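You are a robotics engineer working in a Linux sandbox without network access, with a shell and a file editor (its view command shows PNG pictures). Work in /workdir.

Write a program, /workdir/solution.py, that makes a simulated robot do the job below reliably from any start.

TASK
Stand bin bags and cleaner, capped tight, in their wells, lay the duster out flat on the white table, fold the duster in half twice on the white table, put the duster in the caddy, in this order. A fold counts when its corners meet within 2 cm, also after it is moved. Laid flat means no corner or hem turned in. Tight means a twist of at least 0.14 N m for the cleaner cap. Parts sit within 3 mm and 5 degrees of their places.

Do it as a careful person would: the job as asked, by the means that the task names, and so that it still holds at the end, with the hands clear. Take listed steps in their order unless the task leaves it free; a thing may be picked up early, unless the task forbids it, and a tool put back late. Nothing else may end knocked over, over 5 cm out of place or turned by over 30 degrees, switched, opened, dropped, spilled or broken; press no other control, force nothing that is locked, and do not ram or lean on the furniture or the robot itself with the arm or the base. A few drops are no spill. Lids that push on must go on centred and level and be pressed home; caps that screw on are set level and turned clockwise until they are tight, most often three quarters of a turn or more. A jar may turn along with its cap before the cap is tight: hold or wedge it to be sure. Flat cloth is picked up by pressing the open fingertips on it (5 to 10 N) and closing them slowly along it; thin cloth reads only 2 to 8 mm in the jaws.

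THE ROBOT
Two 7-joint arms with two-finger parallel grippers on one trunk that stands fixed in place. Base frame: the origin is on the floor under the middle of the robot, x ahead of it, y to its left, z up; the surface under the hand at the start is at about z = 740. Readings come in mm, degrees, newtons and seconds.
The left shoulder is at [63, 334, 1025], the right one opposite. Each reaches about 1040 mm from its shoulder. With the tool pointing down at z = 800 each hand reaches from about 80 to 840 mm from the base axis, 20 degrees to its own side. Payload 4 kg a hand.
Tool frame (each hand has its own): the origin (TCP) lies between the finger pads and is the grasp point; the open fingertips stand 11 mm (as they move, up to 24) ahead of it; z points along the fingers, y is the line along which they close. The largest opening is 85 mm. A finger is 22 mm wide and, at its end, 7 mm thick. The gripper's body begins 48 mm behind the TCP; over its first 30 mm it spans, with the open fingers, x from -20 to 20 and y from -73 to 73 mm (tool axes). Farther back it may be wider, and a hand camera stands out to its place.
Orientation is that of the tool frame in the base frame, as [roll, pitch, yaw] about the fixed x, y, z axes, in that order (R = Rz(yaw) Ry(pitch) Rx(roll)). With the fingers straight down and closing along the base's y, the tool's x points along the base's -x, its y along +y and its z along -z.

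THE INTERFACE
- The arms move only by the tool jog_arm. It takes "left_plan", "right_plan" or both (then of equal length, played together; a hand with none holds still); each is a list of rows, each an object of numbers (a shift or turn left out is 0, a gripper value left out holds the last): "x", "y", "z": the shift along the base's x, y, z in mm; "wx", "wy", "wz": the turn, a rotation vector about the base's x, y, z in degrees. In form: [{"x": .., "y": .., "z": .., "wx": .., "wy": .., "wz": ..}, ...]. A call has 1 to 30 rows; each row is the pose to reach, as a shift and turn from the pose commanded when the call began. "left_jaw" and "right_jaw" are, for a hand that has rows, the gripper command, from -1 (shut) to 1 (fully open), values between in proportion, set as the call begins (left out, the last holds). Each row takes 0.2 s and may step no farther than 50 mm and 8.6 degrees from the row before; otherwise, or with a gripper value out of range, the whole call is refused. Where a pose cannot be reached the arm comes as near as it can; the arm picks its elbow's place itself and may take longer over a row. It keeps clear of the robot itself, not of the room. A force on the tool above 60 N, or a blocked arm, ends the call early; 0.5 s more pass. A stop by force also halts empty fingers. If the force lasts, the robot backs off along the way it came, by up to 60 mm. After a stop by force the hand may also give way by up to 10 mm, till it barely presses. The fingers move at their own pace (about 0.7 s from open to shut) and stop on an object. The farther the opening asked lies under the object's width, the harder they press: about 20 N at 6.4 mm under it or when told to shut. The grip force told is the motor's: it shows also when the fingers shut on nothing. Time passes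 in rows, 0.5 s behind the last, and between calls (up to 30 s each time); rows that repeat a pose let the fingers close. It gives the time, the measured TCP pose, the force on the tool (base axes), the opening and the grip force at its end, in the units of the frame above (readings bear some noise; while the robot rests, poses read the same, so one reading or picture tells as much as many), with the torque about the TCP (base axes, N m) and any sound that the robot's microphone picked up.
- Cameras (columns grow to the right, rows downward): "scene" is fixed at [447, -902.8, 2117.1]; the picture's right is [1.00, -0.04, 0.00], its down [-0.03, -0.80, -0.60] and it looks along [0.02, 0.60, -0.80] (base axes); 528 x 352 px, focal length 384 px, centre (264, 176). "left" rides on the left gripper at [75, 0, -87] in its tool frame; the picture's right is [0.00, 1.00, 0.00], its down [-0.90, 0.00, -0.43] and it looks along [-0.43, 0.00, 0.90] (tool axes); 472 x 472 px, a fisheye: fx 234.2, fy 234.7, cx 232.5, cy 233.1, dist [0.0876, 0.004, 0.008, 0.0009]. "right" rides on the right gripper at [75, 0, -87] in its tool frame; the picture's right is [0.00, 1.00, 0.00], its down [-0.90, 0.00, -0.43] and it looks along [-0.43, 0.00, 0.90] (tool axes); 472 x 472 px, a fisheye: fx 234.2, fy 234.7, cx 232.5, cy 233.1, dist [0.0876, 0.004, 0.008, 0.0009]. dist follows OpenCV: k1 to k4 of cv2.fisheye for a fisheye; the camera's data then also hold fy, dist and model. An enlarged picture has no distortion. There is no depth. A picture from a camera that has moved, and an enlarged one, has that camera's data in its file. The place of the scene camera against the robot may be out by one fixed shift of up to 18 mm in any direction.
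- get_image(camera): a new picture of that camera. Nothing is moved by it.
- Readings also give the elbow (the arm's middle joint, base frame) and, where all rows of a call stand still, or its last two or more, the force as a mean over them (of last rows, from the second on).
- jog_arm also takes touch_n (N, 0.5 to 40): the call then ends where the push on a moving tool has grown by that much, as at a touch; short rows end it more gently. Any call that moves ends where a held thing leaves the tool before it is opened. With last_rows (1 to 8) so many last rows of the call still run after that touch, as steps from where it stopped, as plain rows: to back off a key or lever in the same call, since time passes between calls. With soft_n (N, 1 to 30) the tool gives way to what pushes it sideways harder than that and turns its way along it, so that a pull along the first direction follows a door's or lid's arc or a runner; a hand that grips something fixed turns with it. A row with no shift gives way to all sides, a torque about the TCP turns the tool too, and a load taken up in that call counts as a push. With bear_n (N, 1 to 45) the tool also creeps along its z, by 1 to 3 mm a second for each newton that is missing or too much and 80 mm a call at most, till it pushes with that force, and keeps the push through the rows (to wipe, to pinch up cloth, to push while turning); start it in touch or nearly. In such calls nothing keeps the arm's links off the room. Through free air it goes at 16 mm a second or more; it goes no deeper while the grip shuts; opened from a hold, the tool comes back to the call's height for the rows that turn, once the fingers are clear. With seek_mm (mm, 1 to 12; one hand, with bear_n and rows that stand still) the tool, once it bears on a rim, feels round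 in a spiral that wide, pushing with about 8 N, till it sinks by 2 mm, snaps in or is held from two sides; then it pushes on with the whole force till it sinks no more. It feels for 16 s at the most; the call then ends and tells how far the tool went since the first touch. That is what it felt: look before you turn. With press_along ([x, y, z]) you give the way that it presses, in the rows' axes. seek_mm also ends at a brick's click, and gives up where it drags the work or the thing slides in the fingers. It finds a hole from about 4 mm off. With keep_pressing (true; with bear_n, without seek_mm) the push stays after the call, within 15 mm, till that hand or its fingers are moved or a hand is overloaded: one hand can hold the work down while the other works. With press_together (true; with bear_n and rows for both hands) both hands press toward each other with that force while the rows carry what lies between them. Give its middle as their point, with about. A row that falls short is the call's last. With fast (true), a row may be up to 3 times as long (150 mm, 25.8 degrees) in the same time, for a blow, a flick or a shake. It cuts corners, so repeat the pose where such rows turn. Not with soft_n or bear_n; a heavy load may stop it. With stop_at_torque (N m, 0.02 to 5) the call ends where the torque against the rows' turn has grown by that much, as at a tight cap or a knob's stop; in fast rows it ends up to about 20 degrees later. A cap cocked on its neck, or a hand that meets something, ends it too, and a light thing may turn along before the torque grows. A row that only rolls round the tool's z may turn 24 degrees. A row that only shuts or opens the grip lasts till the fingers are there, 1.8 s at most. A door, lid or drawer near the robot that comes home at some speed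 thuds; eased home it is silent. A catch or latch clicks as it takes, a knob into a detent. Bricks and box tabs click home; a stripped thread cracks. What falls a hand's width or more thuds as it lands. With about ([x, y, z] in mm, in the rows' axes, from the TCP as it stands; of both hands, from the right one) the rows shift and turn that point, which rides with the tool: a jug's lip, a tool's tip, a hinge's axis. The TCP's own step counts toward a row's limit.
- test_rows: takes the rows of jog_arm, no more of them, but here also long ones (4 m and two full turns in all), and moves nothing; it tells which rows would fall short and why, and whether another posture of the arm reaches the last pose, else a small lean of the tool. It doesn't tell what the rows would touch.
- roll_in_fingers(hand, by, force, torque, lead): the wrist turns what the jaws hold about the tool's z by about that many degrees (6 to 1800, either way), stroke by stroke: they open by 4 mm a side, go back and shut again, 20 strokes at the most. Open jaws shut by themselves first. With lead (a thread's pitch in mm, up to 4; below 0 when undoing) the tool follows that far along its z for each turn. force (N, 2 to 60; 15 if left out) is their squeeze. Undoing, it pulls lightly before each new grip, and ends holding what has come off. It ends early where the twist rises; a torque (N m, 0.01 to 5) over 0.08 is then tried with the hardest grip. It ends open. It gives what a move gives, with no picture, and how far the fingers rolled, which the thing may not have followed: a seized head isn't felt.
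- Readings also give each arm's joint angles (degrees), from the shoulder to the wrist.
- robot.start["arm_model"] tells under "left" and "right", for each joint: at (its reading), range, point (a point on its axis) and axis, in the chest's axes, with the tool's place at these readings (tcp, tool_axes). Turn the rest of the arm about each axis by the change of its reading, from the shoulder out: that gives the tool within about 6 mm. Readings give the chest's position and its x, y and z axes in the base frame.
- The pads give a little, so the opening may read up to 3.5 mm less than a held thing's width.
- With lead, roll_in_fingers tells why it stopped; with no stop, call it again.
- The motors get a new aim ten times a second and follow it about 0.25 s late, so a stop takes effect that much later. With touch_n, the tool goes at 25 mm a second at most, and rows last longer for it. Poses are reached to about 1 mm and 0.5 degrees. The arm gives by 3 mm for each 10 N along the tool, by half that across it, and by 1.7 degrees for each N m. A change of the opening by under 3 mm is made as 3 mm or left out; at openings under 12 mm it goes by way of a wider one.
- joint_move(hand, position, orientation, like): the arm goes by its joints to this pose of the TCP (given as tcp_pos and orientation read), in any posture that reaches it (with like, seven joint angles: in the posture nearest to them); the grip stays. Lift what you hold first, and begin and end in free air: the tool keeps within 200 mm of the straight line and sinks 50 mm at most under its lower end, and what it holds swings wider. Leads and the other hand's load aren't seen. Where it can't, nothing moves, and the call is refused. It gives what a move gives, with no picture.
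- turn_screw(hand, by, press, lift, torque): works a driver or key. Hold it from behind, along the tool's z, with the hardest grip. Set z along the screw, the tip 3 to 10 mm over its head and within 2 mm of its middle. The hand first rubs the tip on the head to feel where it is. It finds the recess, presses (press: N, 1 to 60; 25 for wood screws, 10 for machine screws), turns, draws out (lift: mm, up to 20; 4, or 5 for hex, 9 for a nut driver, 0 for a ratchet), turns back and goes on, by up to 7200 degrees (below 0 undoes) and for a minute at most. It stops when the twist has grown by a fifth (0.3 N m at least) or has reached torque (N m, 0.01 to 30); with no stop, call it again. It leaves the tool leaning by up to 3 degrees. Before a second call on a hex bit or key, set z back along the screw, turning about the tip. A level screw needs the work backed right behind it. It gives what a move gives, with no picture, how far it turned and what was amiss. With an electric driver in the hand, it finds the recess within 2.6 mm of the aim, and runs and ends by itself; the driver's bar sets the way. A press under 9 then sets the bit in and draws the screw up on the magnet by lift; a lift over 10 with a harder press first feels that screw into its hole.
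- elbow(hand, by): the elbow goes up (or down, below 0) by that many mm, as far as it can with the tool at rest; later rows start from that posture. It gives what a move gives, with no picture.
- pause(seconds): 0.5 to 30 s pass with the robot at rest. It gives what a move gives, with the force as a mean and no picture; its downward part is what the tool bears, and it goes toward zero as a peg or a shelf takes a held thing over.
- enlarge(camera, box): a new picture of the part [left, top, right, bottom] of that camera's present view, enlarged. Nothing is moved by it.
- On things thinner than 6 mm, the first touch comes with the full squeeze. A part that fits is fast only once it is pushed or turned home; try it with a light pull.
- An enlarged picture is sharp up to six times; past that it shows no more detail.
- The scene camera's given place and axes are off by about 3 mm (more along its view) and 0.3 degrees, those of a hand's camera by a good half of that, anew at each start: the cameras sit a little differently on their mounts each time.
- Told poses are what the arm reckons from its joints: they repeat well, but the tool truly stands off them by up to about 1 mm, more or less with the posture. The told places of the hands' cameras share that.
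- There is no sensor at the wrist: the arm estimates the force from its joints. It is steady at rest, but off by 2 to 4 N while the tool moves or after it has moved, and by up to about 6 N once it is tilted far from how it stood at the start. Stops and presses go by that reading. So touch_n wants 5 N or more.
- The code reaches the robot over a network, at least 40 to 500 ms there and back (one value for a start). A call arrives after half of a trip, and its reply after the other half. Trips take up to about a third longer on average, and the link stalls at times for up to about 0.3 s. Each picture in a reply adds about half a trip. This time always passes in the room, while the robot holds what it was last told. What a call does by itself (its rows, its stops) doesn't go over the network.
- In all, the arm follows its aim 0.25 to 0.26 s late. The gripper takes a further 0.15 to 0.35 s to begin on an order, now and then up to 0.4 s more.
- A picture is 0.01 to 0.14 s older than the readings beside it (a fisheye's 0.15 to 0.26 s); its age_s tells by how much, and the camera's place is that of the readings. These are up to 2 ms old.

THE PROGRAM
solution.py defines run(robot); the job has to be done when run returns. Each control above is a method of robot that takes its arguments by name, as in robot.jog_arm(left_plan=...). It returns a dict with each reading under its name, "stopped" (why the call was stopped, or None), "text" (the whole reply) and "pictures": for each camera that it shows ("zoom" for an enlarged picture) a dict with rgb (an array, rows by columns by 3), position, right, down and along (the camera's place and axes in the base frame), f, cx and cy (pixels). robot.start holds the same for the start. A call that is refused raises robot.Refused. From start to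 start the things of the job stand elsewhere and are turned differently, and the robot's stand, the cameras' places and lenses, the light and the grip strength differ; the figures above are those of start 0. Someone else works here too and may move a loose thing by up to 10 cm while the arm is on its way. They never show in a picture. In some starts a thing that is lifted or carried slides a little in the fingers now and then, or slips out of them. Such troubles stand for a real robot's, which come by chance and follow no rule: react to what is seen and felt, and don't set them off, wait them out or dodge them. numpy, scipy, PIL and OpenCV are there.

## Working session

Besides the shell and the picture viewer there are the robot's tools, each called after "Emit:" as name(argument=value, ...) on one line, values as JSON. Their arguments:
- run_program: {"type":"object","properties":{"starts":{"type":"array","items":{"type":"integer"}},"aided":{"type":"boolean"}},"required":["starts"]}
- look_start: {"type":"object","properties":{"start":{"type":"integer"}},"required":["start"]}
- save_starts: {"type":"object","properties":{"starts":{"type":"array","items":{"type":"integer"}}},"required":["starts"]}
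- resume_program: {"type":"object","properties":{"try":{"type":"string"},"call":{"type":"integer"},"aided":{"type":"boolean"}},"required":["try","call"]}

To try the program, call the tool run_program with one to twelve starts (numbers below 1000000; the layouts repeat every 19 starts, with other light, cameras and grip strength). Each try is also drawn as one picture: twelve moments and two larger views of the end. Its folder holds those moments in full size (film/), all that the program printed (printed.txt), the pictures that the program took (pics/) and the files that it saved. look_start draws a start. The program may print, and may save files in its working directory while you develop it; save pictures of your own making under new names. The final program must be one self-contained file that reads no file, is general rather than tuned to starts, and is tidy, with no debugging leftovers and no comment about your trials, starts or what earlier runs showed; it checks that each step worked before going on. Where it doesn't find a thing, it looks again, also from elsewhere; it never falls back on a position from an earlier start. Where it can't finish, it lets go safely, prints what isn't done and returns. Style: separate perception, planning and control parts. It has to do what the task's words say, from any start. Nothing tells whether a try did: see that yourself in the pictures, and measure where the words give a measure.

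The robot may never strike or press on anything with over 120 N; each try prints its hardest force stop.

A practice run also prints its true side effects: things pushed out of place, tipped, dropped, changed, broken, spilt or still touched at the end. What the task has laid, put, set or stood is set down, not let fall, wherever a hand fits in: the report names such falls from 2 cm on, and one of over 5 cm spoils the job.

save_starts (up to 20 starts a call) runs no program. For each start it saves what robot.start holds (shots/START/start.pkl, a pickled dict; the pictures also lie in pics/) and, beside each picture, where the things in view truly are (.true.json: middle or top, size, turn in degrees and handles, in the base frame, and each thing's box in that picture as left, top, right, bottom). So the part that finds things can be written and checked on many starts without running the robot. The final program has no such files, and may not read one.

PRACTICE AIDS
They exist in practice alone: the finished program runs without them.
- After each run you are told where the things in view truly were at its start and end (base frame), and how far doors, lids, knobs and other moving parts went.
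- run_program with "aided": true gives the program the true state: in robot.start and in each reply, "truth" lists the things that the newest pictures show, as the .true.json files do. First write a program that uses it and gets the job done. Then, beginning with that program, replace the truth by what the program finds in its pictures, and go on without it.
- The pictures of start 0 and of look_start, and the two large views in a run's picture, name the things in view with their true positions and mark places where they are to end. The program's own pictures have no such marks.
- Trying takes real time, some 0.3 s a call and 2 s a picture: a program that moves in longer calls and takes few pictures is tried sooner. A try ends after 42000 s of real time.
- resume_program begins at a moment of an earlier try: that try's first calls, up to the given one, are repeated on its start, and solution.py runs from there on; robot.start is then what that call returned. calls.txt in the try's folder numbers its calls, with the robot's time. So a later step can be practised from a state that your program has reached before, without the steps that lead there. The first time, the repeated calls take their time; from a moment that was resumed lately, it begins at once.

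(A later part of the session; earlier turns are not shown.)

```bash
cd /workdir && cat src/a_geometry.py src/b_vision.py
```

```text
"""Pack the cleaning caddy: bin bags, capped cleaner, and the duster laid out and folded twice.

Parts: geometry, perception (pictures to places), planning (places to poses),
control (poses to robot calls) and the job itself.  Lengths are mm, angles degrees.
"""
import math
from dataclasses import dataclass, field, replace
from functools import cached_property
from itertools import product

import cv2
import numpy as np
from scipy import ndimage, optimize, signal
from scipy.spatial.transform import Rotation

# ======================================================================
# Geometry
# ======================================================================

HANDS = ("left", "right")
TABLE_Z = 740.0
TABLE_SIZE = np.array([580.0, 1200.0])
FINGERS_DOWN = np.diag([-1.0, 1.0, -1.0])


def vec(*values):
    return np.array(values, float)


def at_height(point, z):
    return vec(point[0], point[1], z)


def norm(v):
    return float(np.linalg.norm(v))


def unit(v):
    return np.asarray(v, float) / max(norm(v), 1e-9)


def heading(v):
    return math.degrees(math.atan2(v[1], v[0]))


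def direction(angle):
    return vec(math.cos(math.radians(angle)), math.sin(math.radians(angle)))


def wrap(angle, period=360.0):
    return (angle + period / 2) % period - period / 2


def cross2(a, b):
    return a[0] * b[1] - a[1] * b[0]


def left_of(v):
    return vec(-v[1], v[0])


def turn_matrix(rotvec):
    return Rotation.from_rotvec(rotvec, degrees=True).as_matrix()


def turn_between(start, end):
    return Rotation.from_matrix(end @ start.T).as_rotvec(degrees=True)


@dataclass
class Pose:
    """A tool pose: fingers down, turned by `yaw`, their tips then swung out by `lean` (x, y)."""
    point: np.ndarray
    yaw: float
    lean: np.ndarray = field(default_factory=lambda: np.zeros(2))

    @property
    def axes(self):
        swing = turn_matrix([self.lean[1], -self.lean[0], 0.0])
        return swing @ turn_matrix([0.0, 0.0, self.yaw]) @ FINGERS_DOWN

    def shifted(self, x=0.0, y=0.0, z=0.0):
        return replace(self, point=self.point + vec(x, y, z))

    def at(self, z):
        return replace(self, point=at_height(self.point, z))

    def backed(self, distance):
        return replace(self, point=self.point - self.axes[:, 2] * distance)

    def toward(self, other, share):
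        return Pose(self.point + (other.point - self.point) * share,
                    self.yaw + (other.yaw - self.yaw) * share,
                    self.lean + (other.lean - self.lean) * share)

    @staticmethod
    def from_axes(point, axes, yaw_near):
        along = axes[:, 2]
        lean = unit(along[:2]) * math.degrees(math.acos(np.clip(-along[2], -1, 1)))
        level = turn_matrix([-lean[1], lean[0], 0.0]) @ axes
        return Pose(point, yaw_near + wrap(heading(level[:, 1]) - 90 - yaw_near), lean)


class Camera:
    """Projection of one picture, pinhole or fisheye."""

    def __init__(self, data):
        self.rgb = data.get("rgb")
        self.position = np.asarray(data["position"], float)
        self.axes = np.array([data["right"], data["down"], data["along"]], float)
        self.focal = vec(data["f"], data.get("fy", data["f"]))
        self.centre = vec(data["cx"], data["cy"])
        self.dist = np.asarray(data["dist"], float) if data.get("model") == "fisheye" else None

    def _fisheye_radius(self, angle):
        return angle * (1 + sum(k * angle ** (2 * i + 2) for i, k in enumerate(self.dist)))

    def project(self, points):
        local = (np.asarray(points, float) - self.position) @ self.axes.T
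        if self.dist is None:
            scale = 1 / np.maximum(local[..., 2], 1e-6)
        else:
            radius = np.hypot(local[..., 0], local[..., 1]) + 1e-9
            scale = self._fisheye_radius(np.arctan2(radius, local[..., 2])) / radius
        return self.centre + self.focal * local[..., :2] * scale[..., None] + PIXEL_SHIFT

    def rays(self, pixels):
        flat = (np.asarray(pixels, float) - PIXEL_SHIFT - self.centre) / self.focal
        depth = np.ones(flat.shape[:-1])
        if self.dist is not None:
            radius = np.linalg.norm(flat, axis=-1) + 1e-9
            angles = np.linspace(0, 1.5, 600)
            angle = np.interp(radius, self._fisheye_radius(angles), angles)
            flat, depth = flat * (np.sin(angle) / radius)[..., None], np.cos(angle)
        rays = np.concatenate([flat, depth[..., None]], -1) @ self.axes
        return rays / np.linalg.norm(rays, axis=-1, keepdims=True)

    def slide(self, point, z):
        """The place at height z that lies on the same line of sight as `point`."""
        ray = np.asarray(point, float) - self.position
        return self.position + ray * ((z - self.position[2]) / ray[..., 2:3])


PIXEL_SHIFT = -0.5


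# ======================================================================
# Perception
# ======================================================================

class TopView:
    """Pictures from one viewpoint, redrawn as seen from straight above on the level z.

    Rows run along x and columns along y; later pictures cover earlier ones.
    """

    def __init__(self, cameras, centre, half, z, step):
        self.camera, self.z, self.step = cameras[0], z, step
        half = np.broadcast_to(np.asarray(half, float), 2)
        self.origin = np.asarray(centre, float)[:2] - half
        rows, columns = np.mgrid[:int(2 * half[0] / step), :int(2 * half[1] / step)]
        self.places = np.dstack([self.origin[0] + rows * step, self.origin[1] + columns * step,
                                 np.full(rows.shape, z)])
        self.rgb = np.ones(rows.shape + (3,), np.float32)
        self.seen = np.zeros(rows.shape, bool)
        for camera in cameras:
            pixels = camera.project(self.places).astype(np.float32)
            last = vec(*camera.rgb.shape[1::-1]) - 1
            margin = np.minimum(pixels, last - pixels).min(-1)
            share = np.where(self.seen, np.clip((margin - 2) / 12, 0, 1), margin > 0)[..., None]
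            drawn = cv2.remap(camera.rgb.astype(np.float32), pixels[..., 0], pixels[..., 1], cv2.INTER_CUBIC,
                              borderMode=cv2.BORDER_REPLICATE)
            self.rgb += (share * (drawn.clip(1, 255) - self.rgb)).astype(np.float32)
            self.seen |= margin > 0

    def place(self, cell):
        return self.origin + np.asarray(cell, float) * self.step

    def cell(self, place):
        return (np.asarray(place, float)[..., :2] - self.origin) / self.step

    def sample(self, image, places):
        cells = np.moveaxis(self.cell(places), -1, 0)
        return ndimage.map_coordinates(np.asarray(image, np.float32), cells, order=1, mode="nearest")

    def disc(self, diameter):
        size = int(diameter / self.step) | 1
        return cv2.getStructuringElement(cv2.MORPH_ELLIPSE, (size, size))

    def morph(self, image, operation, diameter):
        if image.dtype == bool:
            return cv2.morphologyEx(image.astype(np.uint8), operation, self.disc(diameter)) > 0
        return cv2.morphologyEx(image, operation, self.disc(diameter))

    def blur(self, image, sigma):
        return cv2.GaussianBlur(np.asarray(image, np.float32), (0, 0), sigma / self.step)

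    def outline_of(self, mask):
        contours, _ = cv2.findContours(mask.astype(np.uint8), cv2.RETR_EXTERNAL, cv2.CHAIN_APPROX_NONE)
        return self.place(max(contours, key=len)[:, 0, ::-1]) if contours else np.zeros((0, 2))


def largest_patch(mask):
    labels, count = ndimage.label(mask)
    if not count:
        return mask
    return ndimage.binary_fill_holes(labels == 1 + np.argmax(np.bincount(labels.ravel())[1:]))


def colour_gains(rgb):
    """The factors that take out the colour cast which the brightest grey parts of a picture show."""
    pixels = rgb.reshape(-1, 3)[::7].astype(float)
    grey = pixels[pixels.min(1) > 0.7 * pixels.max(1)]
    white = grey[grey.sum(1) >= np.percentile(grey.sum(1), 70)].mean(0)
    return (white.mean() / white).astype(np.float32)


def ramp(values, low, high):
    return np.clip((values - low) / (high - low), 0, 1)


def colour_shares(rgb):
    """How much each pixel is of the caddy's blue, of the cleaner's teal, and black."""
    red, green, blue = np.moveaxis(rgb.astype(np.float32), -1, 0)
    blueness = ramp(np.minimum(blue - red, 2.5 * (blue - green)) / (blue + 10), 0.12, 0.24)
    teal = ramp((green - red) / (green + 10), 0.05, 0.2) * ramp((green - blue) / (green + 10), 0.0, 0.05)
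    teal *= ramp((blue - red) / (green + 10), -0.02, 0.04)
    black = ramp(green / np.percentile(green, 85), 0.6, 0.4) * (1 - blueness) * (1 - teal)
    return {"blue": blueness, "teal": teal, "black": black}


# ----------------------------------------------------------------------
# Table and caddy
# ----------------------------------------------------------------------

@dataclass
class Table:
    """The white table's top, from its near right corner `low` to its far left corner `high`."""
    low: np.ndarray
    high: np.ndarray

    def holds(self, places, margin=0.0):
        places = np.asarray(places)[..., :2]
        return ((places > self.low + margin) & (places < self.high - margin)).all(-1)

    @property
    def with_neighbour(self):
        """The top together with the nearest strip of the table to its right, onto which a thing can roll."""
        return Table(self.low - vec(0, 90), self.high)


def find_table(camera):
    """The table, from a picture of its near and left edges; None if they do not show."""
    view = TopView([camera], (370, 400), (230, 400), TABLE_Z, 2.0)
    light = np.log(view.blur(view.rgb.mean(-1), 1.5) + 10)
    grey = view.blur(view.rgb[..., 2], 2) > 0.7 * view.blur(view.rgb[..., 1], 2) - 3
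    usable = view.morph(view.seen & grey, cv2.MORPH_ERODE, 16)
    usable[:6] = usable[-6:] = usable[:, :6] = usable[:, -6:] = False

    def edges(light, usable, sign):
        light = ndimage.uniform_filter1d(light, 7, axis=1)
        rise = np.roll(light, -1, axis=0) - np.roll(light, 1, axis=0)
        step = rise - (np.roll(rise, 4, axis=0) + np.roll(rise, -4, axis=0)) / 2
        sharp = np.tanh(np.minimum(np.abs(rise), np.abs(step)) / 0.04) * usable * np.where(rise * sign > 0, 1, 0.55)
        share = sharp.sum(1) / np.maximum(usable.sum(1), 0.6 * usable.shape[1])
        rising = np.where(share > 0.62, (np.abs(rise) * usable).sum(1), 0)
        return np.flatnonzero((rising > 0) & (rising == ndimage.maximum_filter1d(rising, 21)))

    middle = slice(0, int(view.cell(vec(0, 480))[1]))
    near = edges(light[:, middle], usable[:, middle], 1)
    if not len(near):
        return None
    top = slice(near[-1] + 5, near[-1] + 130)
    left = edges(light[top].T, usable[top].T, -1)
    left = left[left > middle.stop]
    if not len(left):
        return None
    corner = view.place((near[-1], left[0]))
    return Table(corner - vec(0, TABLE_SIZE[1]), corner + vec(TABLE_SIZE[0], 0))


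def find_left_edge(camera, near):
    """The y of the table's left edge, from a close view of it from straight above."""
    view = TopView([camera], near, (70, 10), TABLE_Z, 0.5)
    rise = np.abs(np.gradient(np.log(view.blur(view.rgb.mean(-1), 1) + 10), axis=1))
    return view.place((0, np.median(rise, axis=0).argmax()))[1]


CADDY_SIZE = vec(220, 300)
TRAY_SIDE = 214.0
CADDY_RIM_Z = TABLE_Z + 30
WELL_RIM_Z = TABLE_Z + 45
CADDY_FLOOR_Z = TABLE_Z + 4


@dataclass
class Caddy:
    """The caddy's middle, the way from its wells to its tray, and how large it showed against its true size."""
    middle: np.ndarray
    to_tray: np.ndarray
    scale: float

    def place(self, across, along):
        return self.middle + vec(self.to_tray[1], -self.to_tray[0]) * across + self.to_tray * along

    def _offsets(self, places, origin):
        offset = np.asarray(places)[..., :2] - origin
        return np.abs(np.stack([offset @ left_of(self.to_tray), offset @ self.to_tray], -1))

    def gap(self, places):
        """How far the places lie outside the caddy's walls."""
        return np.linalg.norm(np.maximum(self._offsets(places, self.middle) - CADDY_SIZE / 2, 0), axis=-1)

    def room(self, places):
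        """How far the places lie from the walls, outside the caddy or in its tray."""
        return np.maximum(self.gap(places), TRAY_SIDE / 2 - self._offsets(places, self.tray).max(-1))

    @property
    def tray(self):
        return self.place(0, 40)


def blue_patch(cameras, table):
    """The outline of the largest blue patch over the table, at the height of the caddy's rim."""
    view = TopView(cameras, (table.low + table.high) / 2, TABLE_SIZE / 2, CADDY_RIM_Z, 1.5)
    mask = view.morph((colour_shares(view.rgb)["blue"] > 0.5) & view.seen, cv2.MORPH_OPEN, 4)
    outline = view.outline_of(largest_patch(view.morph(mask, cv2.MORPH_CLOSE, 12)))
    return outline if len(outline) > 200 else None


def fit_caddy(outline):
    """The caddy, if the outline is that of its whole rim; the wells are taken to be to the right."""
    middle, sides, angle = cv2.minAreaRect(outline.astype(np.float32))
    size = np.sort(sides) + 1.25
    scale = size.sum() / CADDY_SIZE.sum()
    if abs(scale - 1) > 0.055 or np.abs(size / scale - CADDY_SIZE).max() > 4:
        return None
    lengthwise = direction(angle + (90 if sides[1] > sides[0] else 0))
    return Caddy(vec(*middle), lengthwise * np.sign(lengthwise[1]), float(scale))


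# ----------------------------------------------------------------------
# Round things
# ----------------------------------------------------------------------

@dataclass(frozen=True)
class Round:
    """A round thing.

    `rims` are the radii of the circles on its top, whose edge has the colour `top`, if any.
    Its side has the colour `side` at the `marked` heights and not at the `plain` ones.
    """
    name: str
    radius: float
    height: float
    rims: tuple
    top: str
    side: str = ""
    marked: tuple = ()
    plain: tuple = ()


ROLL = Round("bin bag roll", 18.0, 120.0, (17.8,), "black", "black", (8, 30, 53, 97, 113), (66, 84))
BOTTLE = Round("cleaner bottle", 25.0, 140.0, (3.5, 11.5, 12.5), "", "teal", (51, 96.5), (20, 36, 112))
CAP = Round("cleaner cap", 17.0, 21.0, (17.0,), "teal", "teal", (4, 17))
CAPPED = replace(BOTTLE, name="capped cleaner", height=147.0, rims=CAP.rims, top=CAP.top)
SMALL_WELL = Round("small well", 23.0, 45.0, (20.8, 22.6), "blue")
LARGE_WELL = Round("large well", 30.0, 45.0, (25.8, 28.0, 29.9), "blue")
WELL_PLACES = {SMALL_WELL: (-56, -112), LARGE_WELL: (52, -112)}


class SideView:
    """One picture's colours, for asking where on the table a round thing shows."""

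    def __init__(self, camera, table):
        self.camera, self.table = camera, table.with_neighbour
        self.shares = colour_shares(camera.rgb)

    def _sample(self, colour, points, against_table):
        pixels = self.camera.project(points)
        share = ndimage.map_coordinates(self.shares[colour], np.moveaxis(pixels[..., ::-1], -1, 0), order=1)
        if colour == "black" and against_table:
            share *= self.table.holds(self.camera.slide(points, TABLE_Z), 3)
        return share

    def match(self, thing, feet, axis):
        """From 0 to 1, how like the thing the picture is where it would run from `feet` along `axis`.

        In the caddy its side mirrors the blue, so its top alone counts too, though for less.
        """
        front = self.camera.position - feet
        front -= np.outer(front @ axis, axis)
        front /= np.linalg.norm(front, axis=1, keepdims=True) + 1e-9
        side = np.cross(axis, front)

        def share(height, offsets, against_table=True):
            return np.mean([self._sample(thing.side, feet + axis * height + front * ahead + side * aside,
                                         against_table) for ahead, aside in offsets], axis=0)

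        def facing(height):
            return share(height, [direction(angle) * thing.radius for angle in (-50, -17, 17, 50)],
                         against_table=height * axis[2] < 20)

        beside = [(0, -thing.radius - 7), (0, thing.radius + 7)]
        marks = [facing(height) - 0.7 * share(height, beside) for height in thing.marked]
        plain = np.mean([facing(height) for height in thing.plain or (-6, thing.height + 6)], axis=0)
        top_alone = 0
        if thing.top and axis[2]:
            top = share(thing.height, product((-10, 0, 10), repeat=2))
            behind = share(thing.height, [(-thing.radius - 7, 0)])
            top_alone = top - behind - share(thing.height, beside)
            if thing is CAP:
                marks, plain = marks + [top], behind + share(0, [(thing.radius + 7, 0)])
        return np.maximum((np.min(marks, axis=0) + np.mean(marks, axis=0)) / 2 - 0.6 * plain, 0.45 * top_alone)


def level_axes(angles):
    return [np.append(direction(angle), 0) for angle in angles]


def likely_places(views, thing, low, high, axes=((0, 0, 1),), step=3.0):
    """(match, middle, axis) of the places between two corners that look most like the thing."""
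    grid = np.mgrid[low[0]:high[0]:step, low[1]:high[1]:step].reshape(2, -1).T
    found = []
    for axis in np.asarray(axes, float):
        height = thing.height / 2 if axis[2] else thing.radius
        middles = np.column_stack([grid, np.full(len(grid), TABLE_Z + height)])
        matches = np.array([view.match(thing, middles - axis * thing.height / 2, axis) for view in views])
        match = (np.sort(matches, axis=0)[-2:].mean(0)).clip(0)
        for _ in range(3):
            best = match.argmax()
            found.append((float(match[best]), middles[best], axis))
            match[np.linalg.norm(grid - grid[best], axis=1) < 30] = 0
    return sorted(found, key=lambda place: -place[0])


def circles(middle, radii):
    return middle + np.array([direction(angle) for angle in range(0, 360, 10)]) * radii[:, None, None]


def find_rims(camera, thing, near, reach):
    """The middle of the thing's top within `reach` of `near`, and from 0 to 1 how clearly it shows."""
    outer = max(thing.rims) + 2
    view = TopView([camera], near, reach + outer, near[2], 0.25)
    slope_x, slope_y = np.gradient(np.log(view.blur(view.rgb[..., 0], 0.3) + 10))
    slope = (slope_x + 1j * slope_y) * view.seen
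    edges = slope ** 2 / (np.abs(slope) ** 2 + 0.007 ** 2)
    half = int(outer / view.step)
    x, y = np.mgrid[-half:half + 1, -half:half + 1] * view.step
    within = np.linalg.norm(view.places[..., :2] - near[:2], axis=-1) <= reach

    def scores(scale):
        rings = sum(np.exp(-0.5 * ((np.hypot(x, y) - radius * scale) / 0.25) ** 2) for radius in thing.rims)
        return within * signal.fftconvolve(edges, rings / rings.sum() * np.exp(-2j * np.arctan2(y, x)), "same").real

    score = max(map(scores, np.linspace(0.965, 1.035, 7)), key=np.max)
    peak = np.unravel_index(score.argmax(), score.shape)
    if score[peak] <= 0:
        return near, 0.0
    labels, _ = ndimage.label(score > 0.85 * score[peak])
    middle = view.place(ndimage.center_of_mass(score * (labels == labels[peak])))
    rims = circles(middle, max(thing.rims) - vec(0.4, 0.9, 1.4))
    shares = {colour: view.sample(share, rims).mean(1).max() for colour, share in colour_shares(view.rgb).items()}
    fits = shares[thing.top] > 0.4 if thing.top else shares["blue"] + shares["teal"] < 0.4
    return at_height(middle, near[2]), float(score[peak] * fits)


def shows_hollow(camera, top):
    """Whether the cap, seen from straight above, shows the ring of its inner wall instead of a plain top."""
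    view = TopView([camera], top, CAP.radius, top[2], 0.25)
    light = view.sample(view.blur(view.rgb.mean(-1), 0.4), circles(top[:2], np.arange(8, 15.1, 0.5)))
    return np.percentile(light.min(0) / light.max(0), 75) < 0.72
```

```bash
cd /workdir && cat src/e_planning.py src/g_control.py
```

```text
# ======================================================================
# Planning
# ======================================================================

SHOULDERS = {"left": vec(60, 330, 1025), "right": vec(60, -330, 1025)}
UPPER_ARM, FOREARM, WRIST_TO_TCP = 421.0, 314.0, 310.0
CAMERA_ON_TOOL = vec(75, 0, -87)


def other(hand):
    return HANDS[hand == "left"]


def outward(hand, point):
    return unit(np.asarray(point)[:2] - SHOULDERS[hand][:2])


def easy_yaw(hand, point):
    """The yaw at which the last wrist joint is in the middle of its range."""
    return 180 + heading(outward(hand, point))


def yaw_closing_along(hand, point, line, then_turn=0.0):
    """The yaw that shuts the fingers along `line` and leaves the wrist room for a later turn."""
    middle = easy_yaw(hand, point) - then_turn / 2
    return middle + wrap(heading(line) - 90 - middle, 180)


def comfortable(hand, pose):
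    """Whether the arm, elbow up, reaches the pose with its elbow and wrist clear of their ends."""
    along = pose.axes[:, 2]
    reach = pose.point - WRIST_TO_TCP * along - SHOULDERS[hand]
    span = norm(reach)
    if not 278 < span < 724:
        return False
    pitch = (math.atan2(reach[2], norm(reach[:2]))
             - math.acos((FOREARM ** 2 + span ** 2 - UPPER_ARM ** 2) / (2 * FOREARM * span)))
    forearm = np.append(unit(reach[:2]) * math.cos(pitch), math.sin(pitch))
    return forearm @ along > math.cos(math.radians(108))


def within_reach(hand, pose):
    """The pose, leaning as little as it must for the arm to reach it."""
    out = outward(hand, pose.point)
    near = norm(pose.point[:2] - SHOULDERS[hand][:2]) < 300 and pose.point[2] < 900
    for extra in range(80):
        leaning = replace(pose, lean=pose.lean + out * (-extra if near else extra))
        if comfortable(hand, leaning):
            return leaning
    return pose


def strain(hand, pose):
    """How much more than the pose asks the hand has to lean to get there."""
    reached = within_reach(hand, pose)
    return norm(reached.lean - pose.lean) if comfortable(hand, reached) else 90.0


def tips_ahead(opening):
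    return float(np.interp(opening, (20, 32, 45, 60, 70, 85), (24, 23.3, 22, 19, 16.5, 11)))


def tips_pose(hand, tips, yaw, lean=(0, 0), opening=0.0):
    """The pose that has the middle of the fingertips at `tips`."""
    pose = Pose(tips, yaw, vec(*lean))
    lean = within_reach(hand, pose.backed(tips_ahead(opening))).lean
    return replace(pose, lean=lean).backed(tips_ahead(opening))


def viewing_pose(hand, target, distance, yaw=180.0):
    """A pose whose camera sees `target` from `distance` above, well clear of the fingers."""
    pose = Pose(np.asarray(target, float), yaw)
    for _ in range(4):
        point = target - pose.axes @ (CAMERA_ON_TOOL + vec(0, 0, distance))
        pose = within_reach(hand, Pose(point, yaw, pose.lean * 0.5))
    return pose


def overhead_pose(hand, target, distance):
    """A viewing pose with the camera turned to the robot's side of the hand if the target is near the shoulder."""
    near = norm(target[:2] - SHOULDERS[hand][:2]) < 330
    return viewing_pose(hand, target, distance, easy_yaw(hand, target) + 140 if near else 180.0)


def rows_needed(start, end, step):
    return math.ceil(max(norm(end.point - start.point) / step, norm(turn_between(start.axes, end.axes)) / 8,
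                         abs(end.yaw - start.yaw) / 8, 0.1) - 1e-6)


def plan_rows(starts, goals, steps):
    """Poses, one list a hand and all equally long, that run through the goals in even steps."""
    rows = {hand: [pose] for hand, pose in starts.items()}

    def parts(ends, step):
        begins = {hand: rows[hand][-1] for hand in ends}
        count = max(rows_needed(begins[hand], end, step) for hand, end in ends.items())
        return [{hand: begins[hand].toward(end, (i + 1) / count) for hand, end in ends.items()} for i in range(count)]

    def reachable(poses):
        return {hand: within_reach(hand, pose) for hand, pose in poses.items()}

    for index, step in enumerate(steps):
        for part in parts(reachable({hand: way[min(index, len(way) - 1)] for hand, way in goals.items()}), step):
            for row in parts(reachable(part), 49):
                for hand, pose in row.items():
                    rows[hand].append(pose)
    return rows


@dataclass(frozen=True)
class Hold:
    """How a thing is held from above: how far its foot hangs below the TCP, and how wide it is there."""
    thing: Round
    hang: float
    width: float


HOLDS = {hold.thing: hold for hold in (Hold(ROLL, 98, 36), Hold(BOTTLE, 102, 50), Hold(CAP, 26, 34),
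                                       Hold(CAPPED, 150, 34))}


def side_hold(top):
    """The left hand's pose round a standing bottle, its camera uppermost and clear of the cap."""
    return Pose(at_height(top + vec(0, 3, 0), TABLE_Z + 40), 90.0, vec(0, -75))


def hand_outline(opening):
    """Points on the outside of the hand, in its tool frame."""
    half = opening / 2
    parts = [((-11, 11), (-half - 14, half + 14), (-24, 0)),
             ((-20, 20), (-half - 32, half + 32), (20, 50)),
             ((-20, 20), (-70, -35, 35, 70), (60, 90)),
             ((-55, 0, 50, 100), (-17, 17), (85, 120)),
             ((-40, 0, 40, 80), (-48, 0, 48), (145,))]
    return np.array([(x, y, -behind) for xs, ys, behinds in parts for x in xs for y in ys for behind in behinds])


def clearance(pose, opening, standing, caddy):
    """How near the hand comes to the caddy and to the things, given as {thing: middle of its top}."""
    points = pose.point + hand_outline(opening) @ pose.axes.T
    gaps = [np.hypot(caddy.gap(points), np.maximum(points[:, 2] - WELL_RIM_Z, 0))]
    for thing, top in standing.items():
        aside = np.linalg.norm(points[:, :2] - top[:2], axis=1) - thing.radius
        gaps.append(np.hypot(np.maximum(aside, 0), np.maximum(points[:, 2] - top[2] - 4, 0)))
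    return float(np.min(gaps))


def clearest_grasp(hand, point, opening, standing, caddy):
    """The upright pose at the point that keeps the hand clear with the least turn of the wrist."""
    poses = [Pose(point, 180.0 + turn) for turn in range(-135, 136, 15)]
    return max(poses, key=lambda pose: min(clearance(pose, opening, standing, caddy), 25)
               - abs(pose.yaw - easy_yaw(hand, point)) / 40)


def low_way(start, end, load, standing, caddy):
    """Poses from one pose straight to another that take the hand and its load just over what is on the way."""
    foot = [np.append(direction(angle) * load.thing.radius * share, load.hang)
            for angle in range(0, 360, 30) for share in (0.5, 1)]
    outline = np.vstack([hand_outline(load.width), foot])
    poses = [start.toward(end, share).at(0) for share in np.linspace(0, 1, 4 * rows_needed(start, end, 30) + 1)]
    parts = np.array([pose.point + outline @ pose.axes.T for pose in poses])
    under = np.where(caddy.gap(parts) < 15, WELL_RIM_Z, TABLE_Z)
    for thing, top in standing.items():
        near = np.linalg.norm(parts[..., :2] - top[:2], axis=-1) < thing.radius + 25
        under[near] = np.maximum(under[near], top[2] + 15)
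    needed = ndimage.maximum_filter1d((under - parts[..., 2]).max(1) + 20, 9)[::4]
    heights = np.concatenate([start.point[2:], needed, end.point[2:]])
    heights = np.minimum(np.maximum.accumulate(heights), np.maximum.accumulate(heights[::-1])[::-1])
    return [pose.at(height) for pose, height in zip(poses[::4], heights[1:])] + [end]


def fallen_grip(thing, middle, axis, caddy):
    """How far along and aside of a lying thing's middle the fingers have most room between the caddy's walls."""
    def worth(grip):
        along, aside = grip
        swept = [middle[:2] + axis[:2] * (along + edge) + left_of(axis) * offset
                 for edge, side in product((-11, 11), (1, -1))
                 for offset in np.linspace(side * thing.radius, side * (thing.radius + 19) + aside, 12)]
        return np.minimum(caddy.room(swept), 3).mean() - abs(along) / 400 - abs(aside) / 120

    return max(product(np.linspace(-0.3, 0.3, 5) * thing.height, (-10, -5, 0, 5, 10)), key=worth)


def tipping_site(table, caddy, standing):
    """The place on the table where the right hand has most room to lean to both sides over a fallen thing."""
    def room(spot):
        poses = [Pose(at_height(spot + vec(0, aside), TABLE_Z + 27), yaw, vec(0, lean)).backed(back)
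                 for aside, yaw, lean, back in product((-30, 30), (90, 270), range(-45, 46, 15), (12, 40, 70))]
        return min(min(clearance(pose, 70, standing, caddy), 20) - strain("right", pose) / 4 for pose in poses)

    spots = [vec(x, caddy.middle[1] + y) for y in range(300, -121, -60)
             for x in (max(table.low[0] + 110, 420), table.low[0] + 80)]
    return max((spot for spot in spots if caddy.gap(spot) > 70), key=room)


def free_spot(wanted, table, caddy, standing, room):
    """The place on the table nearest to `wanted` with so much room round it."""
    spots = wanted + np.mgrid[-200:201:10, -200:201:10].reshape(2, -1).T
    free = table.holds(spots, 60) & (caddy.gap(spots) > 70)
    for top in standing.values():
        free &= np.linalg.norm(spots - top[:2], axis=1) > room
    return spots[np.argmin(np.linalg.norm(spots - wanted, axis=1) + 1e4 * ~free)]


# ======================================================================
# Control
# ======================================================================

FULLY_OPEN = 85.0
MOST_ROWS = 30


class Trouble(Exception):
    """A step did not work; the message says what was seen or felt."""


class Lost(Trouble):
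    """A thing shows in none of the looks for it."""


class Rig:
    """The robot's two hands and their cameras, moved and aimed in the base frame."""

    def __init__(self, robot):
        self.robot = robot
        self.reading = dict(robot.start)
        self.lenses = {}
        self.gains = {}
        self.camera_error = {hand: np.zeros(3) for hand in HANDS}

    def call(self, name, **arguments):
        try:
            reply = getattr(self.robot, name)(**arguments)
        except self.robot.Refused as refusal:
            raise Trouble(f"the robot refused {name} ({refusal})") from refusal
        self.reading.update(reply)
        return reply

    # Readings

    def point(self, hand):
        return vec(*self.reading[hand + "_tcp_pos"])

    def axes(self, hand):
        return Rotation.from_euler("xyz", self.reading[hand + "_orientation"], degrees=True).as_matrix()

    def pose(self, hand):
        last_joint = self.reading[hand + "_joint angles"][6] * (-1 if hand == "left" else 1)
        return Pose.from_axes(self.point(hand), self.axes(hand), easy_yaw(hand, self.point(hand)) + last_joint)

    def opening(self, hand):
        return self.reading[hand + "_opening"]

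    def force(self, hand):
        return vec(*self.reading[hand + "_wrist_force"])

    def twist(self, hand):
        return self.reading[hand + "_ft_torque"][2]

    # Moves

    @staticmethod
    def _jaws(hands, opening):
        if opening is None:
            return {}
        return {hand + "_jaw": float(np.clip(2 * opening / FULLY_OPEN - 1, -1, 1)) for hand in hands}

    @staticmethod
    def _row(base, pose):
        values = (*(pose.point - base.point), *turn_between(base.axes, pose.axes))
        return {key: round(float(value), 3) for key, value in zip(("x", "y", "z", "wx", "wy", "wz"), values)}

    def move(self, goals, step=45.0, opening=None, hold=0, **options):
        """Take each hand through its goals, `step` mm a row; tell whether nothing cut the move short."""
        goals = {hand: way if isinstance(way, list) else [way] for hand, way in goals.items()}
        legs = max(len(way) for way in goals.values())
        rows = plan_rows({hand: self.pose(hand) for hand in goals}, goals, np.broadcast_to(step, legs))
        rows = {hand: poses + poses[-1:] * hold for hand, poses in rows.items()}
        for first in range(0, max(map(len, rows.values())) - 1, MOST_ROWS):
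            plans = {hand + "_plan": [self._row(poses[first], pose)
                                      for pose in poses[first + 1:first + 1 + MOST_ROWS]]
                     for hand, poses in rows.items()}
            reply = self.call("jog_arm", **plans, **self._jaws(goals, opening), **options)
            if reply["stopped"] or "out of reach" in reply["text"]:
                return False
        return True

    def insist(self, goals, **options):
        """Move, and go on if cloth that slides off the fingers has ended the call."""
        return self.move(goals, **options) or self.move(goals, **options)

    def aim(self, hand, pose):
        """Go to the pose, and correct what is left of the arm's error."""
        pose = within_reach(hand, pose)
        for _ in range(3):
            self.move({hand: pose})
            if norm(self.point(hand) - pose.point) < 0.4 and norm(turn_between(self.axes(hand), pose.axes)) < 0.25:
                return

    def travel(self, hand, pose, height, **options):
        """Go to the pose by way of at least that height."""
        now = self.pose(hand)
        return self.move({hand: [now.at(max(now.point[2], height)), pose.at(max(pose.point[2], height)), pose]},
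                         **options)

    def stay(self, hands, rows, opening=None, **options):
        plans = {hand + "_plan": [{"z": 0.0}] * rows for hand in hands}
        return self.call("jog_arm", **plans, **self._jaws(hands, opening), **options)

    def bear(self, hands, force):
        """Creep down till each hand presses with about that force and sinks no more."""
        for _ in range(6):
            heights = {hand: self.point(hand)[2] for hand in hands}
            self.stay(hands, 4, bear_n=force, press_along=[0, 0, -1])
            if all(self.force(hand)[2] > force - 3 and self.point(hand)[2] > z - 1.5 for hand, z in heights.items()):
                return

    def roll(self, hand, angle, **options):
        """Turn the hand about the upright, anticlockwise seen from above."""
        steps = math.ceil(abs(angle) / (10 if options else 20))
        rows = [{"wz": angle * (step + 1) / steps} for step in range(steps)]
        return self.call("jog_arm", **{hand + "_plan": rows + rows[-1:]}, **options)

    def unwind(self, hand, pose):
        """Go to the pose: by the joints, with the elbow up and the wrist untwisted, or else straight."""
        side = -1 if hand == "left" else 1
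        like = [side * heading(outward(hand, pose.point)), 20, 0, 85, 0, 75,
                side * (pose.yaw - easy_yaw(hand, pose.point))]
        orientation = Rotation.from_matrix(pose.axes).as_euler("xyz", degrees=True)
        try:
            self.call("joint_move", hand=hand, position=pose.point.tolist(), orientation=orientation.tolist(),
                      like=[float(angle) for angle in like])
        except Trouble:
            self.move({hand: pose})

    # Pictures

    def picture(self, hand):
        data = self.call("get_image", camera=hand)["pictures"][hand]
        to_tool = self.axes(hand).T
        self.lenses[hand] = (data, to_tool @ (data["position"] - self.point(hand)),
                             {key: to_tool @ data[key] for key in ("right", "down", "along")})
        if hand not in self.gains:
            self.gains[hand] = colour_gains(data["rgb"])
        return self._camera(hand, data)

    def _camera(self, hand, data):
        return Camera({**data, "rgb": data["rgb"] * self.gains[hand],
                       "position": data["position"] - self.axes(hand) @ self.camera_error[hand]})

    def correct_camera(self, hand, distance, scale, shift=(0, 0)):
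        """Allow for the camera's showing things shifted and `scale` times their size from that far above."""
        self.camera_error[hand] += self.axes(hand).T @ vec(*shift, distance * (1 - 1 / scale))

    def close_up(self, hand, centre, half):
        """An enlarged picture of the level square round `centre`; None if that is out of view."""
        if hand not in self.lenses:
            self.picture(hand)
        data, mount, axes = self.lenses[hand]
        tool = self.axes(hand)
        lens = Camera({**data, "position": self.point(hand) + tool @ mount,
                       **{key: tool @ axis for key, axis in axes.items()}})
        square = vec((1, 1, 0), (1, -1, 0), (-1, 1, 0), (-1, -1, 0), (1, 0, 0), (-1, 0, 0), (0, 1, 0), (0, -1, 0))
        pixels = lens.project(centre + square * np.append(np.broadcast_to(half, 2), 0))
        size = vec(*lens.rgb.shape[1::-1])
        low, high = np.clip(pixels.min(0), 20, size - 20), np.clip(pixels.max(0), 20, size - 20)
        if (high - low).min() < 12:
            return None
        box = [int(low[0]), int(low[1]), math.ceil(high[0]), math.ceil(high[1])]
        return self.enlarged(hand, box)

    def enlarged(self, hand, box):
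        if hand not in self.lenses:
            self.picture(hand)
        return self._camera(hand, self.call("enlarge", camera=hand, box=box)["pictures"]["zoom"])
```

```bash
cd /workdir && cat src/h_things.py
```

```text
# ----------------------------------------------------------------------
# Looking round
# ----------------------------------------------------------------------

CLEAR_Z = 960.0
CADDY_VIEW = 305.0
REST = {"left": Pose(vec(400, 540, 1050), 200.0), "right": Pose(vec(430, -400, 1050), 180.0)}


class Scene:
    """What has been seen on the table, and the looks that find it."""

    def __init__(self, rig):
        self.rig = rig
        self.table = None
        self.caddy = None
        self.standing = {}
        self.lying = {}
        self.load = None

    def without(self, *things):
        return {thing: top for thing, top in self.standing.items() if thing not in things}

    def go(self, pose, opening=None):
        """Take the right hand to the pose over whatever stands in the way, and check its load."""
        rig = self.rig
        if self.load:
            rig.move({"right": low_way(rig.pose("right"), pose, self.load, self.standing, self.caddy)}, step=30, hold=1)
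            self.check_load()
        else:
            rig.travel("right", pose, CLEAR_Z, opening=opening, hold=1)

    def check_load(self):
        load, opening = self.load, self.rig.opening("right")
        if opening < load.width - 6:
            self.load = None
            self.rig.stay(["right"], 2, opening=opening + 10)
            raise Trouble(f"the {load.thing.name} is not between the fingers")
        if abs(opening - load.width) > 1.8:
            self.load = replace(load, hang=load.hang + 16, width=opening)
            raise Trouble(f"the {load.thing.name} has slid in the fingers")

    def look_from(self, target, distance, yaw=180.0):
        if self.load:
            distance = max(distance, WELL_RIM_Z + 20 + self.load.hang - CAMERA_ON_TOOL[2] - target[2])
        self.go(viewing_pose("right", target, distance, yaw), opening=FULLY_OPEN)

    def locate_table(self):
        for place in ((430, 300), (370, 420), (470, 500), (330, 340)):
            self.rig.move({"left": Pose(vec(*place, 1050), 180.0)}, hold=1)
            self.table = find_table(self.rig.picture("left"))
            if self.table:
                self.rig.move({"left": REST["left"]})
                return
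        raise Trouble("the white table's edges were not found")

    def measure_left_edge(self, x):
        near = vec(x, self.table.high[1], TABLE_Z)
        self.rig.move({"left": viewing_pose("left", near, 350)}, hold=1)
        shift = vec(0, find_left_edge(self.rig.close_up("left", near, (75, 25)), near) - near[1])
        self.table = Table(self.table.low + shift, self.table.high + shift)

    def locate_caddy(self):
        """Find the caddy from above its middle, where its rim is its outline."""
        spots = [self.table.low + spot for spot in vec((290, 300), (290, 550), (400, 200), (150, 350))]
        middle = self.caddy.middle if self.caddy else spots.pop(0)
        for _ in range(8):
            target = at_height(middle, CADDY_RIM_Z)
            self.look_from(target, CADDY_VIEW)
            outline = blue_patch([self.rig.picture("right"), self.rig.close_up("right", target, (135, 175))],
                                 self.table)
            if outline is None:
                if not spots:
                    break
                middle = spots.pop(0)
                continue
            caddy, middle = fit_caddy(outline), (outline.min(0) + outline.max(0)) / 2
            if caddy and norm(caddy.middle - target[:2]) < 70:
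                self.caddy = caddy
                return
        raise Trouble("the caddy was not found")

    def top_of(self, thing, near, yaw=180.0, reach=25.0):
        """The middle of the thing's top, seen from straight above; None if it is not near there."""
        for look in range(4):
            self.look_from(near, 175, yaw)
            camera = self.rig.close_up("right", near, reach + thing.radius)
            top, clearness = find_rims(camera, thing, near, reach)
            if clearness > 0.5 and norm(top - near) < 5:
                return top
            if clearness > 0.35 and norm(top - near) >= 5:
                near, reach = top, 12.0
            elif look == 0 or clearness > 0.35:
                yaw += 40 if yaw < 200 else -40
            else:
                break
        return None

    def locate_well(self, well):
        """The well's rim, seen with the hand over the tray."""
        for _ in range(3):
            near = at_height(self.caddy.place(*WELL_PLACES[well]), WELL_RIM_Z)
            top = self.top_of(well, near, heading(self.caddy.to_tray), reach=14.0)
            if top is not None:
                return top
            self.locate_caddy()
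        raise Trouble(f"the {well.name} was not found")

    def calibrate_camera(self):
        """Measure how far the right camera's view is off, by the caddy's size and one well seen from two sides."""
        self.rig.correct_camera("right", CADDY_VIEW, self.caddy.scale)
        first = self.locate_well(SMALL_WELL)
        first_axes = self.rig.axes("right")
        second = self.top_of(SMALL_WELL, first, self.rig.pose("right").yaw + 170, reach=16.0)
        if second is not None:
            error = np.linalg.solve((first_axes - self.rig.axes("right"))[:2, :2], (first - second)[:2])
            if norm(error) < 9:
                self.rig.camera_error["right"] += np.append(error, 0)

    def side_views(self, depth, places):
        """Slanting views to both sides from each place along the table, `depth` in from its near edge."""
        views = []
        for along in places:
            self.look_from(at_height(self.table.low + vec(depth, along), TABLE_Z), 320)
            views += [SideView(self.rig.enlarged("right", box), self.table)
                      for box in ([25, 30, 255, 260], [215, 30, 445, 260])]
        return views

    def survey(self, things):
        """Find the things, standing or lying, looking from more places while one is missing."""
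        self.standing = self.without(*things)
        self.lying = {}
        area = self.table.with_neighbour.low, self.table.low + vec(540, 880)
        views = []
        for depth, places in ((170, (80, 250, 420, 590)), (330, (650, 450, 250, 80)), (90, (160, 340, 520, 720))):
            views += self.side_views(depth, places)
            things = [thing for thing in things if not self._stands(thing, likely_places(views, thing, *area))
                      and not self._lies(thing, likely_places(views[-8:], thing, *area,
                                                              level_axes(range(0, 360, 15)), step=6.0))]
            if not things:
                return
        raise Lost(f"the {things[0].name} was not found on the table")

    def _stands(self, thing, places):
        for match, middle, _ in places[:3]:
            top = self.top_of(thing, at_height(middle, TABLE_Z + thing.height)) if match > 0.3 else None
            if top is not None:
                self.standing[thing] = top
                return True
        return False

    def _lies(self, thing, places):
        return any(match > 0.25 and self.sees_lying(thing, middle) for match, middle, _ in places[:3])

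    def sees_lying(self, thing, near):
        """Whether the thing, seen from straight above, lies on its side near there."""
        for _ in range(3):
            self.look_from(near, 260)
            views = [SideView(self.rig.close_up("right", near, 120), self.table)]
            _, middle, axis = likely_places(views, thing, near - 50, near + 50, level_axes(range(0, 360, 10)))[0]
            places = likely_places(views, thing, middle - 8, middle + 8,
                                   level_axes(heading(axis) + np.arange(-24, 25, 2)), step=1.0)
            places = [place for place in places if place[0] > max(places[0][0] - 0.04, 0.5)]
            if not places:
                return False
            middle, axis = (np.mean([place[part] for place in places], axis=0) for part in (1, 2))
            if norm(middle - near) < 20:
                self.lying[thing] = middle, unit(axis)
                return True
            near = middle
        return False

    def locate(self, thing):
        """The thing's top as it stands now, searched for anew if it has moved; None if it lies on its side."""
        top = self.top_of(thing, self.standing[thing]) if thing in self.standing else None
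        if top is not None:
            self.standing[thing] = top
        elif not (thing in self.lying and self.sees_lying(thing, self.lying[thing][0])):
            self.survey([thing])
        return self.standing.get(thing)


# ----------------------------------------------------------------------
# Bin bags and cleaner
# ----------------------------------------------------------------------

class Stowing:
    """Stands the bin bags and the cleaner, capped tight, in their wells."""

    LEAST_TWIST = 0.22

    def __init__(self, rig, scene):
        self.rig, self.scene = rig, scene

    def persist(self, step, *arguments, tries=8):
        """Do the step, and begin it anew with empty hands as long as it meets trouble."""
        for left in reversed(range(tries)):
            try:
                return step(*arguments)
            except Trouble as trouble:
                print(f"Trouble: {trouble}.")
                self.free_hands()
                if not left or isinstance(trouble, Lost):
                    raise

    def free_hands(self):
        rig = self.rig
        rig.move({"right": rig.pose("right").at(CLEAR_Z)}, step=30)
        self.let_go_of_bottle()
        for _ in range(3):
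            try:
                if self.scene.load:
                    self.set_on_table(rig.point("right")[:2])
            except Trouble as trouble:
                print(f"Trouble: {trouble}.")

    # Picking and placing

    def pick(self, thing):
        rig, scene, hold = self.rig, self.scene, HOLDS[thing]
        top = self.upright_top(thing)
        opening = hold.width + 26
        pose = clearest_grasp("right", top + vec(0, 0, hold.hang - thing.height), opening, scene.without(thing),
                              scene.caddy)
        scene.go(pose.at(top[2] + 35), opening)
        rig.aim("right", pose.at(top[2] + 35))
        if not rig.move({"right": pose}, touch_n=10):
            raise Trouble(f"the fingers met something on their way round the {thing.name}")
        if not self.closes_on(hold.width):
            raise Trouble(f"the fingers did not close on the {thing.name}")
        scene.load = replace(hold, width=rig.opening("right"))
        del scene.standing[thing]

    def closes_on(self, width):
        """Shut the right hand; if it holds nothing that wide, open it again and say so."""
        self.rig.stay(["right"], 3, opening=0)
        if abs(self.rig.opening("right") - width + 1) < 4:
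            return True
        self.rig.stay(["right"], 2, opening=width + 24)
        return False

    def lower(self, place, rim_z, floor_z):
        """Lower the load past `rim_z` till it stands on `floor_z`; tell whether it got over halfway."""
        rig, hang = self.rig, self.scene.load.hang
        above = Pose(at_height(place, rim_z + hang + 14), rig.pose("right").yaw)
        self.scene.go(above)
        rig.aim("right", above)
        for seek in (rim_z > floor_z, False):
            rig.move({"right": rig.pose("right").at(floor_z + hang + 1)}, touch_n=7, step=3)
            self.scene.check_load()
            rig.stay(["right"], 3, bear_n=6)
            if rig.point("right")[2] - hang < max((rim_z + floor_z) / 2, TABLE_Z + 12):
                return True
            if seek:
                rig.stay(["right"], 2, bear_n=10, seek_mm=6)
        return False

    def let_go(self, floor_z):
        rig, scene = self.rig, self.scene
        hold, scene.load = scene.load, None
        scene.standing[hold.thing] = at_height(rig.point("right"), floor_z + hold.thing.height)
        rig.stay(["right"], 2, opening=hold.width + 22)
        rig.move({"right": rig.pose("right").at(CLEAR_Z)}, step=30)

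    def set_on_table(self, wanted, room=100):
        scene = self.scene
        for _ in range(3):
            spot = free_spot(wanted, scene.table, scene.caddy, scene.standing, room)
            if self.lower(spot, TABLE_Z, TABLE_Z):
                break
            wanted = spot + vec(60, 40)
        self.let_go(TABLE_Z)

    def stand_in_well(self, thing, well):
        scene = self.scene
        self.pick(thing)
        rim = scene.locate_well(well)
        if not self.lower(rim, WELL_RIM_Z, CADDY_FLOOR_Z):
            raise Trouble(f"the {thing.name} did not go down into the {well.name}")
        self.let_go(CADDY_FLOOR_Z)
        self.check_well(thing, well)

    def check_well(self, thing, well):
        scene = self.scene
        top = scene.top_of(thing, scene.standing[thing], reach=12.0)
        scene.locate_caddy()
        if top is None or norm(top[:2] - scene.caddy.place(*WELL_PLACES[well])) > 10:
            raise Trouble(f"the {thing.name} is not seen upright in the {well.name}")

    # Things that have slipped and fallen over

    def upright_top(self, thing):
        """The thing's top, once it stands the right way up."""
        scene = self.scene
        for _ in range(5):
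            top = scene.locate(thing)
            if top is None:
                self.stand_up(thing)
            elif thing is CAP and shows_hollow(self.rig.close_up("right", top, 25), top):
                self.turn_cap_over(top)
            else:
                return top
            self.rig.unwind("right", REST["right"])
        raise Trouble(f"the {thing.name} could not be stood up")

    def stand_up(self, thing):
        rig, scene = self.rig, self.scene
        site = tipping_site(scene.table, scene.caddy, scene.standing)
        self.shift_fallen(thing, *scene.lying.pop(thing), site)
        if not scene.sees_lying(thing, at_height(site, TABLE_Z + thing.radius)):
            raise Trouble(f"the {thing.name} is not where it was laid")
        middle, axis = scene.lying.pop(thing)
        if thing in (BOTTLE, CAPPED):
            label = middle + axis * (np.mean(thing.marked) - thing.height / 2)
            self.straddle(at_height(label - axis * 52, TABLE_Z + 27), axis, 2 * thing.radius)
            if self.closes_on(2 * thing.radius):
                rig.stay(["right"], 2, opening=2 * thing.radius + 24)
            else:
                middle, axis = 2 * label - middle, -axis
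        grip_height = min(92.0, 0.76 * thing.height)
        self.tip(thing, middle + axis * (grip_height - thing.height / 2), axis, grip_height)
        scene.standing[thing] = at_height(middle + axis * (grip_height - thing.height / 2), TABLE_Z + thing.height)

    def turn_cap_over(self, top):
        del self.scene.standing[CAP]
        site = tipping_site(self.scene.table, self.scene.caddy, self.scene.standing)
        self.shift_fallen(CAP, top, vec(0, 1, 0), site)
        self.tip(CAP, at_height(site, top[2] - 5), vec(0, -1, 0), CAP.radius)
        self.tip(CAP, at_height(site, TABLE_Z + CAP.radius), vec(0, -1, 0), CAP.height - 5)
        self.scene.standing[CAP] = at_height(site, top[2])

    def straddle(self, point, axis, width, then_turn=0.0):
        """Bring the open fingers down on both sides of something that runs along `axis`."""
        scene, easy = self.scene, easy_yaw("right", point) - then_turn / 2
        yaw = yaw_closing_along("right", point, left_of(axis), then_turn)
        poses = [Pose(point, yaw + flip) for flip in (0, 180, -180) if abs(yaw + flip - easy) < 165 - abs(then_turn) / 2]
        pose = max(poses, key=lambda pose: min(clearance(pose, width + 24, scene.standing, scene.caddy), 10))
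        scene.go(pose.shifted(z=60), width + 24)
        self.rig.move({"right": pose}, touch_n=12)

    def shift_fallen(self, thing, middle, axis, site):
        """Lay the thing along y on the site, where the hand can lean over it from either end."""
        rig, scene = self.rig, self.scene
        turn, width = wrap(90 - heading(axis), 180), 2 * thing.radius
        along, aside = fallen_grip(thing, middle, axis, scene.caddy)
        for rolled in (0, 16, -16):
            place = middle[:2] + axis[:2] * along + left_of(axis) * (aside + rolled)
            self.straddle(at_height(place, TABLE_Z + 27), axis, width, turn)
            if self.closes_on(width):
                break
        else:
            raise Trouble(f"the fingers did not close on the fallen {thing.name}")
        grip = rig.pose("right")
        hang = grip.point[2] - TABLE_Z + 4
        load = Hold(replace(thing, radius=thing.height / 2 + abs(along) + 10), hang, width)
        goal = Pose(at_height(site + direction(heading(axis) + turn) * along, TABLE_Z + hang + 20), grip.yaw + turn)
        rig.move({"right": low_way(grip, goal, load, scene.standing, scene.caddy)}, step=30)
        self.put_down(TABLE_Z + 24, width)

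    def tip(self, thing, point, axis, rest_height):
        """Turn the thing a quarter, so that the end toward `axis` comes up and `point` rests that high."""
        rig, width = self.rig, 2 * thing.radius
        yaw = yaw_closing_along("right", point, left_of(axis))
        before = Pose(point, yaw, -45 * axis[:2]).backed(12)
        after = Pose(at_height(point, TABLE_Z + rest_height + 25), yaw, 45 * axis[:2]).backed(12)
        self.scene.go(before.backed(55), width + 24)
        rig.move({"right": before}, touch_n=12)
        if not self.closes_on(width):
            raise Trouble(f"the fingers did not close on the fallen {thing.name}")
        rig.move({"right": [before.at(after.point[2]), after]}, step=25, hold=1)
        self.put_down(after.point[2] - 28, width)

    def put_down(self, lowest, width):
        rig = self.rig
        rig.move({"right": rig.pose("right").at(lowest)}, touch_n=6, step=3)
        rig.stay(["right"], 2, opening=width + 24)
        clear = rig.pose("right").backed(55)
        rig.move({"right": [clear, clear.at(CLEAR_Z)]}, step=[15, 45])

    # The cap

    def cap_cleaner(self):
        """Stand the bottle where both hands reach it, hold it, set the cap on and turn it tight."""
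        scene = self.scene
        if CAPPED not in scene.standing:
            wanted = vec(max(scene.table.low[0] + 90, 400), scene.caddy.middle[1] + 240)
            site = free_spot(wanted, scene.table, scene.caddy, scene.without(BOTTLE), 140)
            if BOTTLE not in scene.standing or norm(scene.standing[BOTTLE][:2] - site) > 30:
                self.pick(BOTTLE)
                self.set_on_table(site, 140)
            self.pick(CAP)
            self.hold_bottle(BOTTLE)
            self.set_cap_on()
        else:
            self.hold_bottle(CAPPED)
        self.tighten_cap()
        self.let_go_of_bottle()

    def hold_bottle(self, bottle):
        rig, scene = self.rig, self.scene

        def seen():
            top = scene.top_of(bottle, scene.standing[bottle], yaw=265.0)
            if top is None:
                del scene.standing[bottle]
                raise Trouble("the bottle is not where it was set down")
            scene.standing[bottle] = top
            return side_hold(top)

        hold = seen()
        rig.move({"left": [Pose(at_height(hold.point + vec(0, 260, 0), CLEAR_Z), hold.yaw, hold.lean * 0.7),
                           hold.backed(75).shifted(z=60), hold.backed(75)]}, opening=FULLY_OPEN)
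        hold = seen()
        rig.aim("left", hold.backed(70))
        if not rig.move({"left": hold}, touch_n=10):
            raise Trouble("the left hand met something on its way round the bottle")
        rig.stay(["left"], 3, opening=0)
        if abs(rig.opening("left") - 2 * bottle.radius + 2) > 4:
            raise Trouble("the left hand did not close on the bottle")
        seen()

    def let_go_of_bottle(self):
        rig = self.rig
        pose = rig.pose("left")
        if norm(pose.lean) > 45:
            rig.stay(["left"], 2, opening=FULLY_OPEN)
            rig.move({"left": [pose.backed(75), pose.backed(75).shifted(y=60, z=120), REST["left"]]},
                     step=[20, 45, 45])

    def set_cap_on(self):
        rig, scene = self.rig, self.scene
        neck = scene.standing[BOTTLE]
        if not self.lower(neck, neck[2], neck[2] - 9):
            raise Trouble("the cap did not go down over the neck")
        rig.stay(["right"], 2, opening=50)
        scene.load = None
        del scene.standing[BOTTLE]
        scene.standing[CAPPED] = at_height(neck, TABLE_Z + CAPPED.height)

    def tighten_cap(self):
        """Turn the cap stroke by stroke till, twice running, it bears a twist well over the one asked for."""
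        rig = self.rig
        top = self.scene.standing[CAPPED]
        grip = Pose(top + vec(0, 0, 8), easy_yaw("right", top) + 80)
        firm = 0
        for _ in range(12):
            if norm((rig.point("right") - top)[:2]) > 5:
                self.scene.go(grip.shifted(z=35), 56)
            rig.move({"right": grip}, opening=50)
            rig.aim("right", grip)
            rig.stay(["right"], 2, opening=0)
            if abs(rig.opening("right") - 2 * CAP.radius) > 3:
                raise Trouble("the fingers did not close on the cap")
            rig.stay(["right"], 3, bear_n=8)
            start = rig.point("right")[2]
            rig.roll("right", -30 if firm else -160, bear_n=8, stop_at_torque=0.45)
            sunk = start - rig.point("right")[2]
            rig.roll("right", -8)
            borne = rig.twist("right") - rig.twist("left")
            rig.stay(["right"], 2, opening=50)
            twist = (borne - rig.twist("right") + rig.twist("left")) / 2
            firm = firm + 1 if twist > self.LEAST_TWIST else 0
            grip = grip.shifted(z=-min(max(sunk, 0), 1.5))
            if firm == 2:
                rig.move({"right": rig.pose("right").at(CLEAR_Z)}, step=30)
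                return
        raise Trouble("the cap did not get tight")
```

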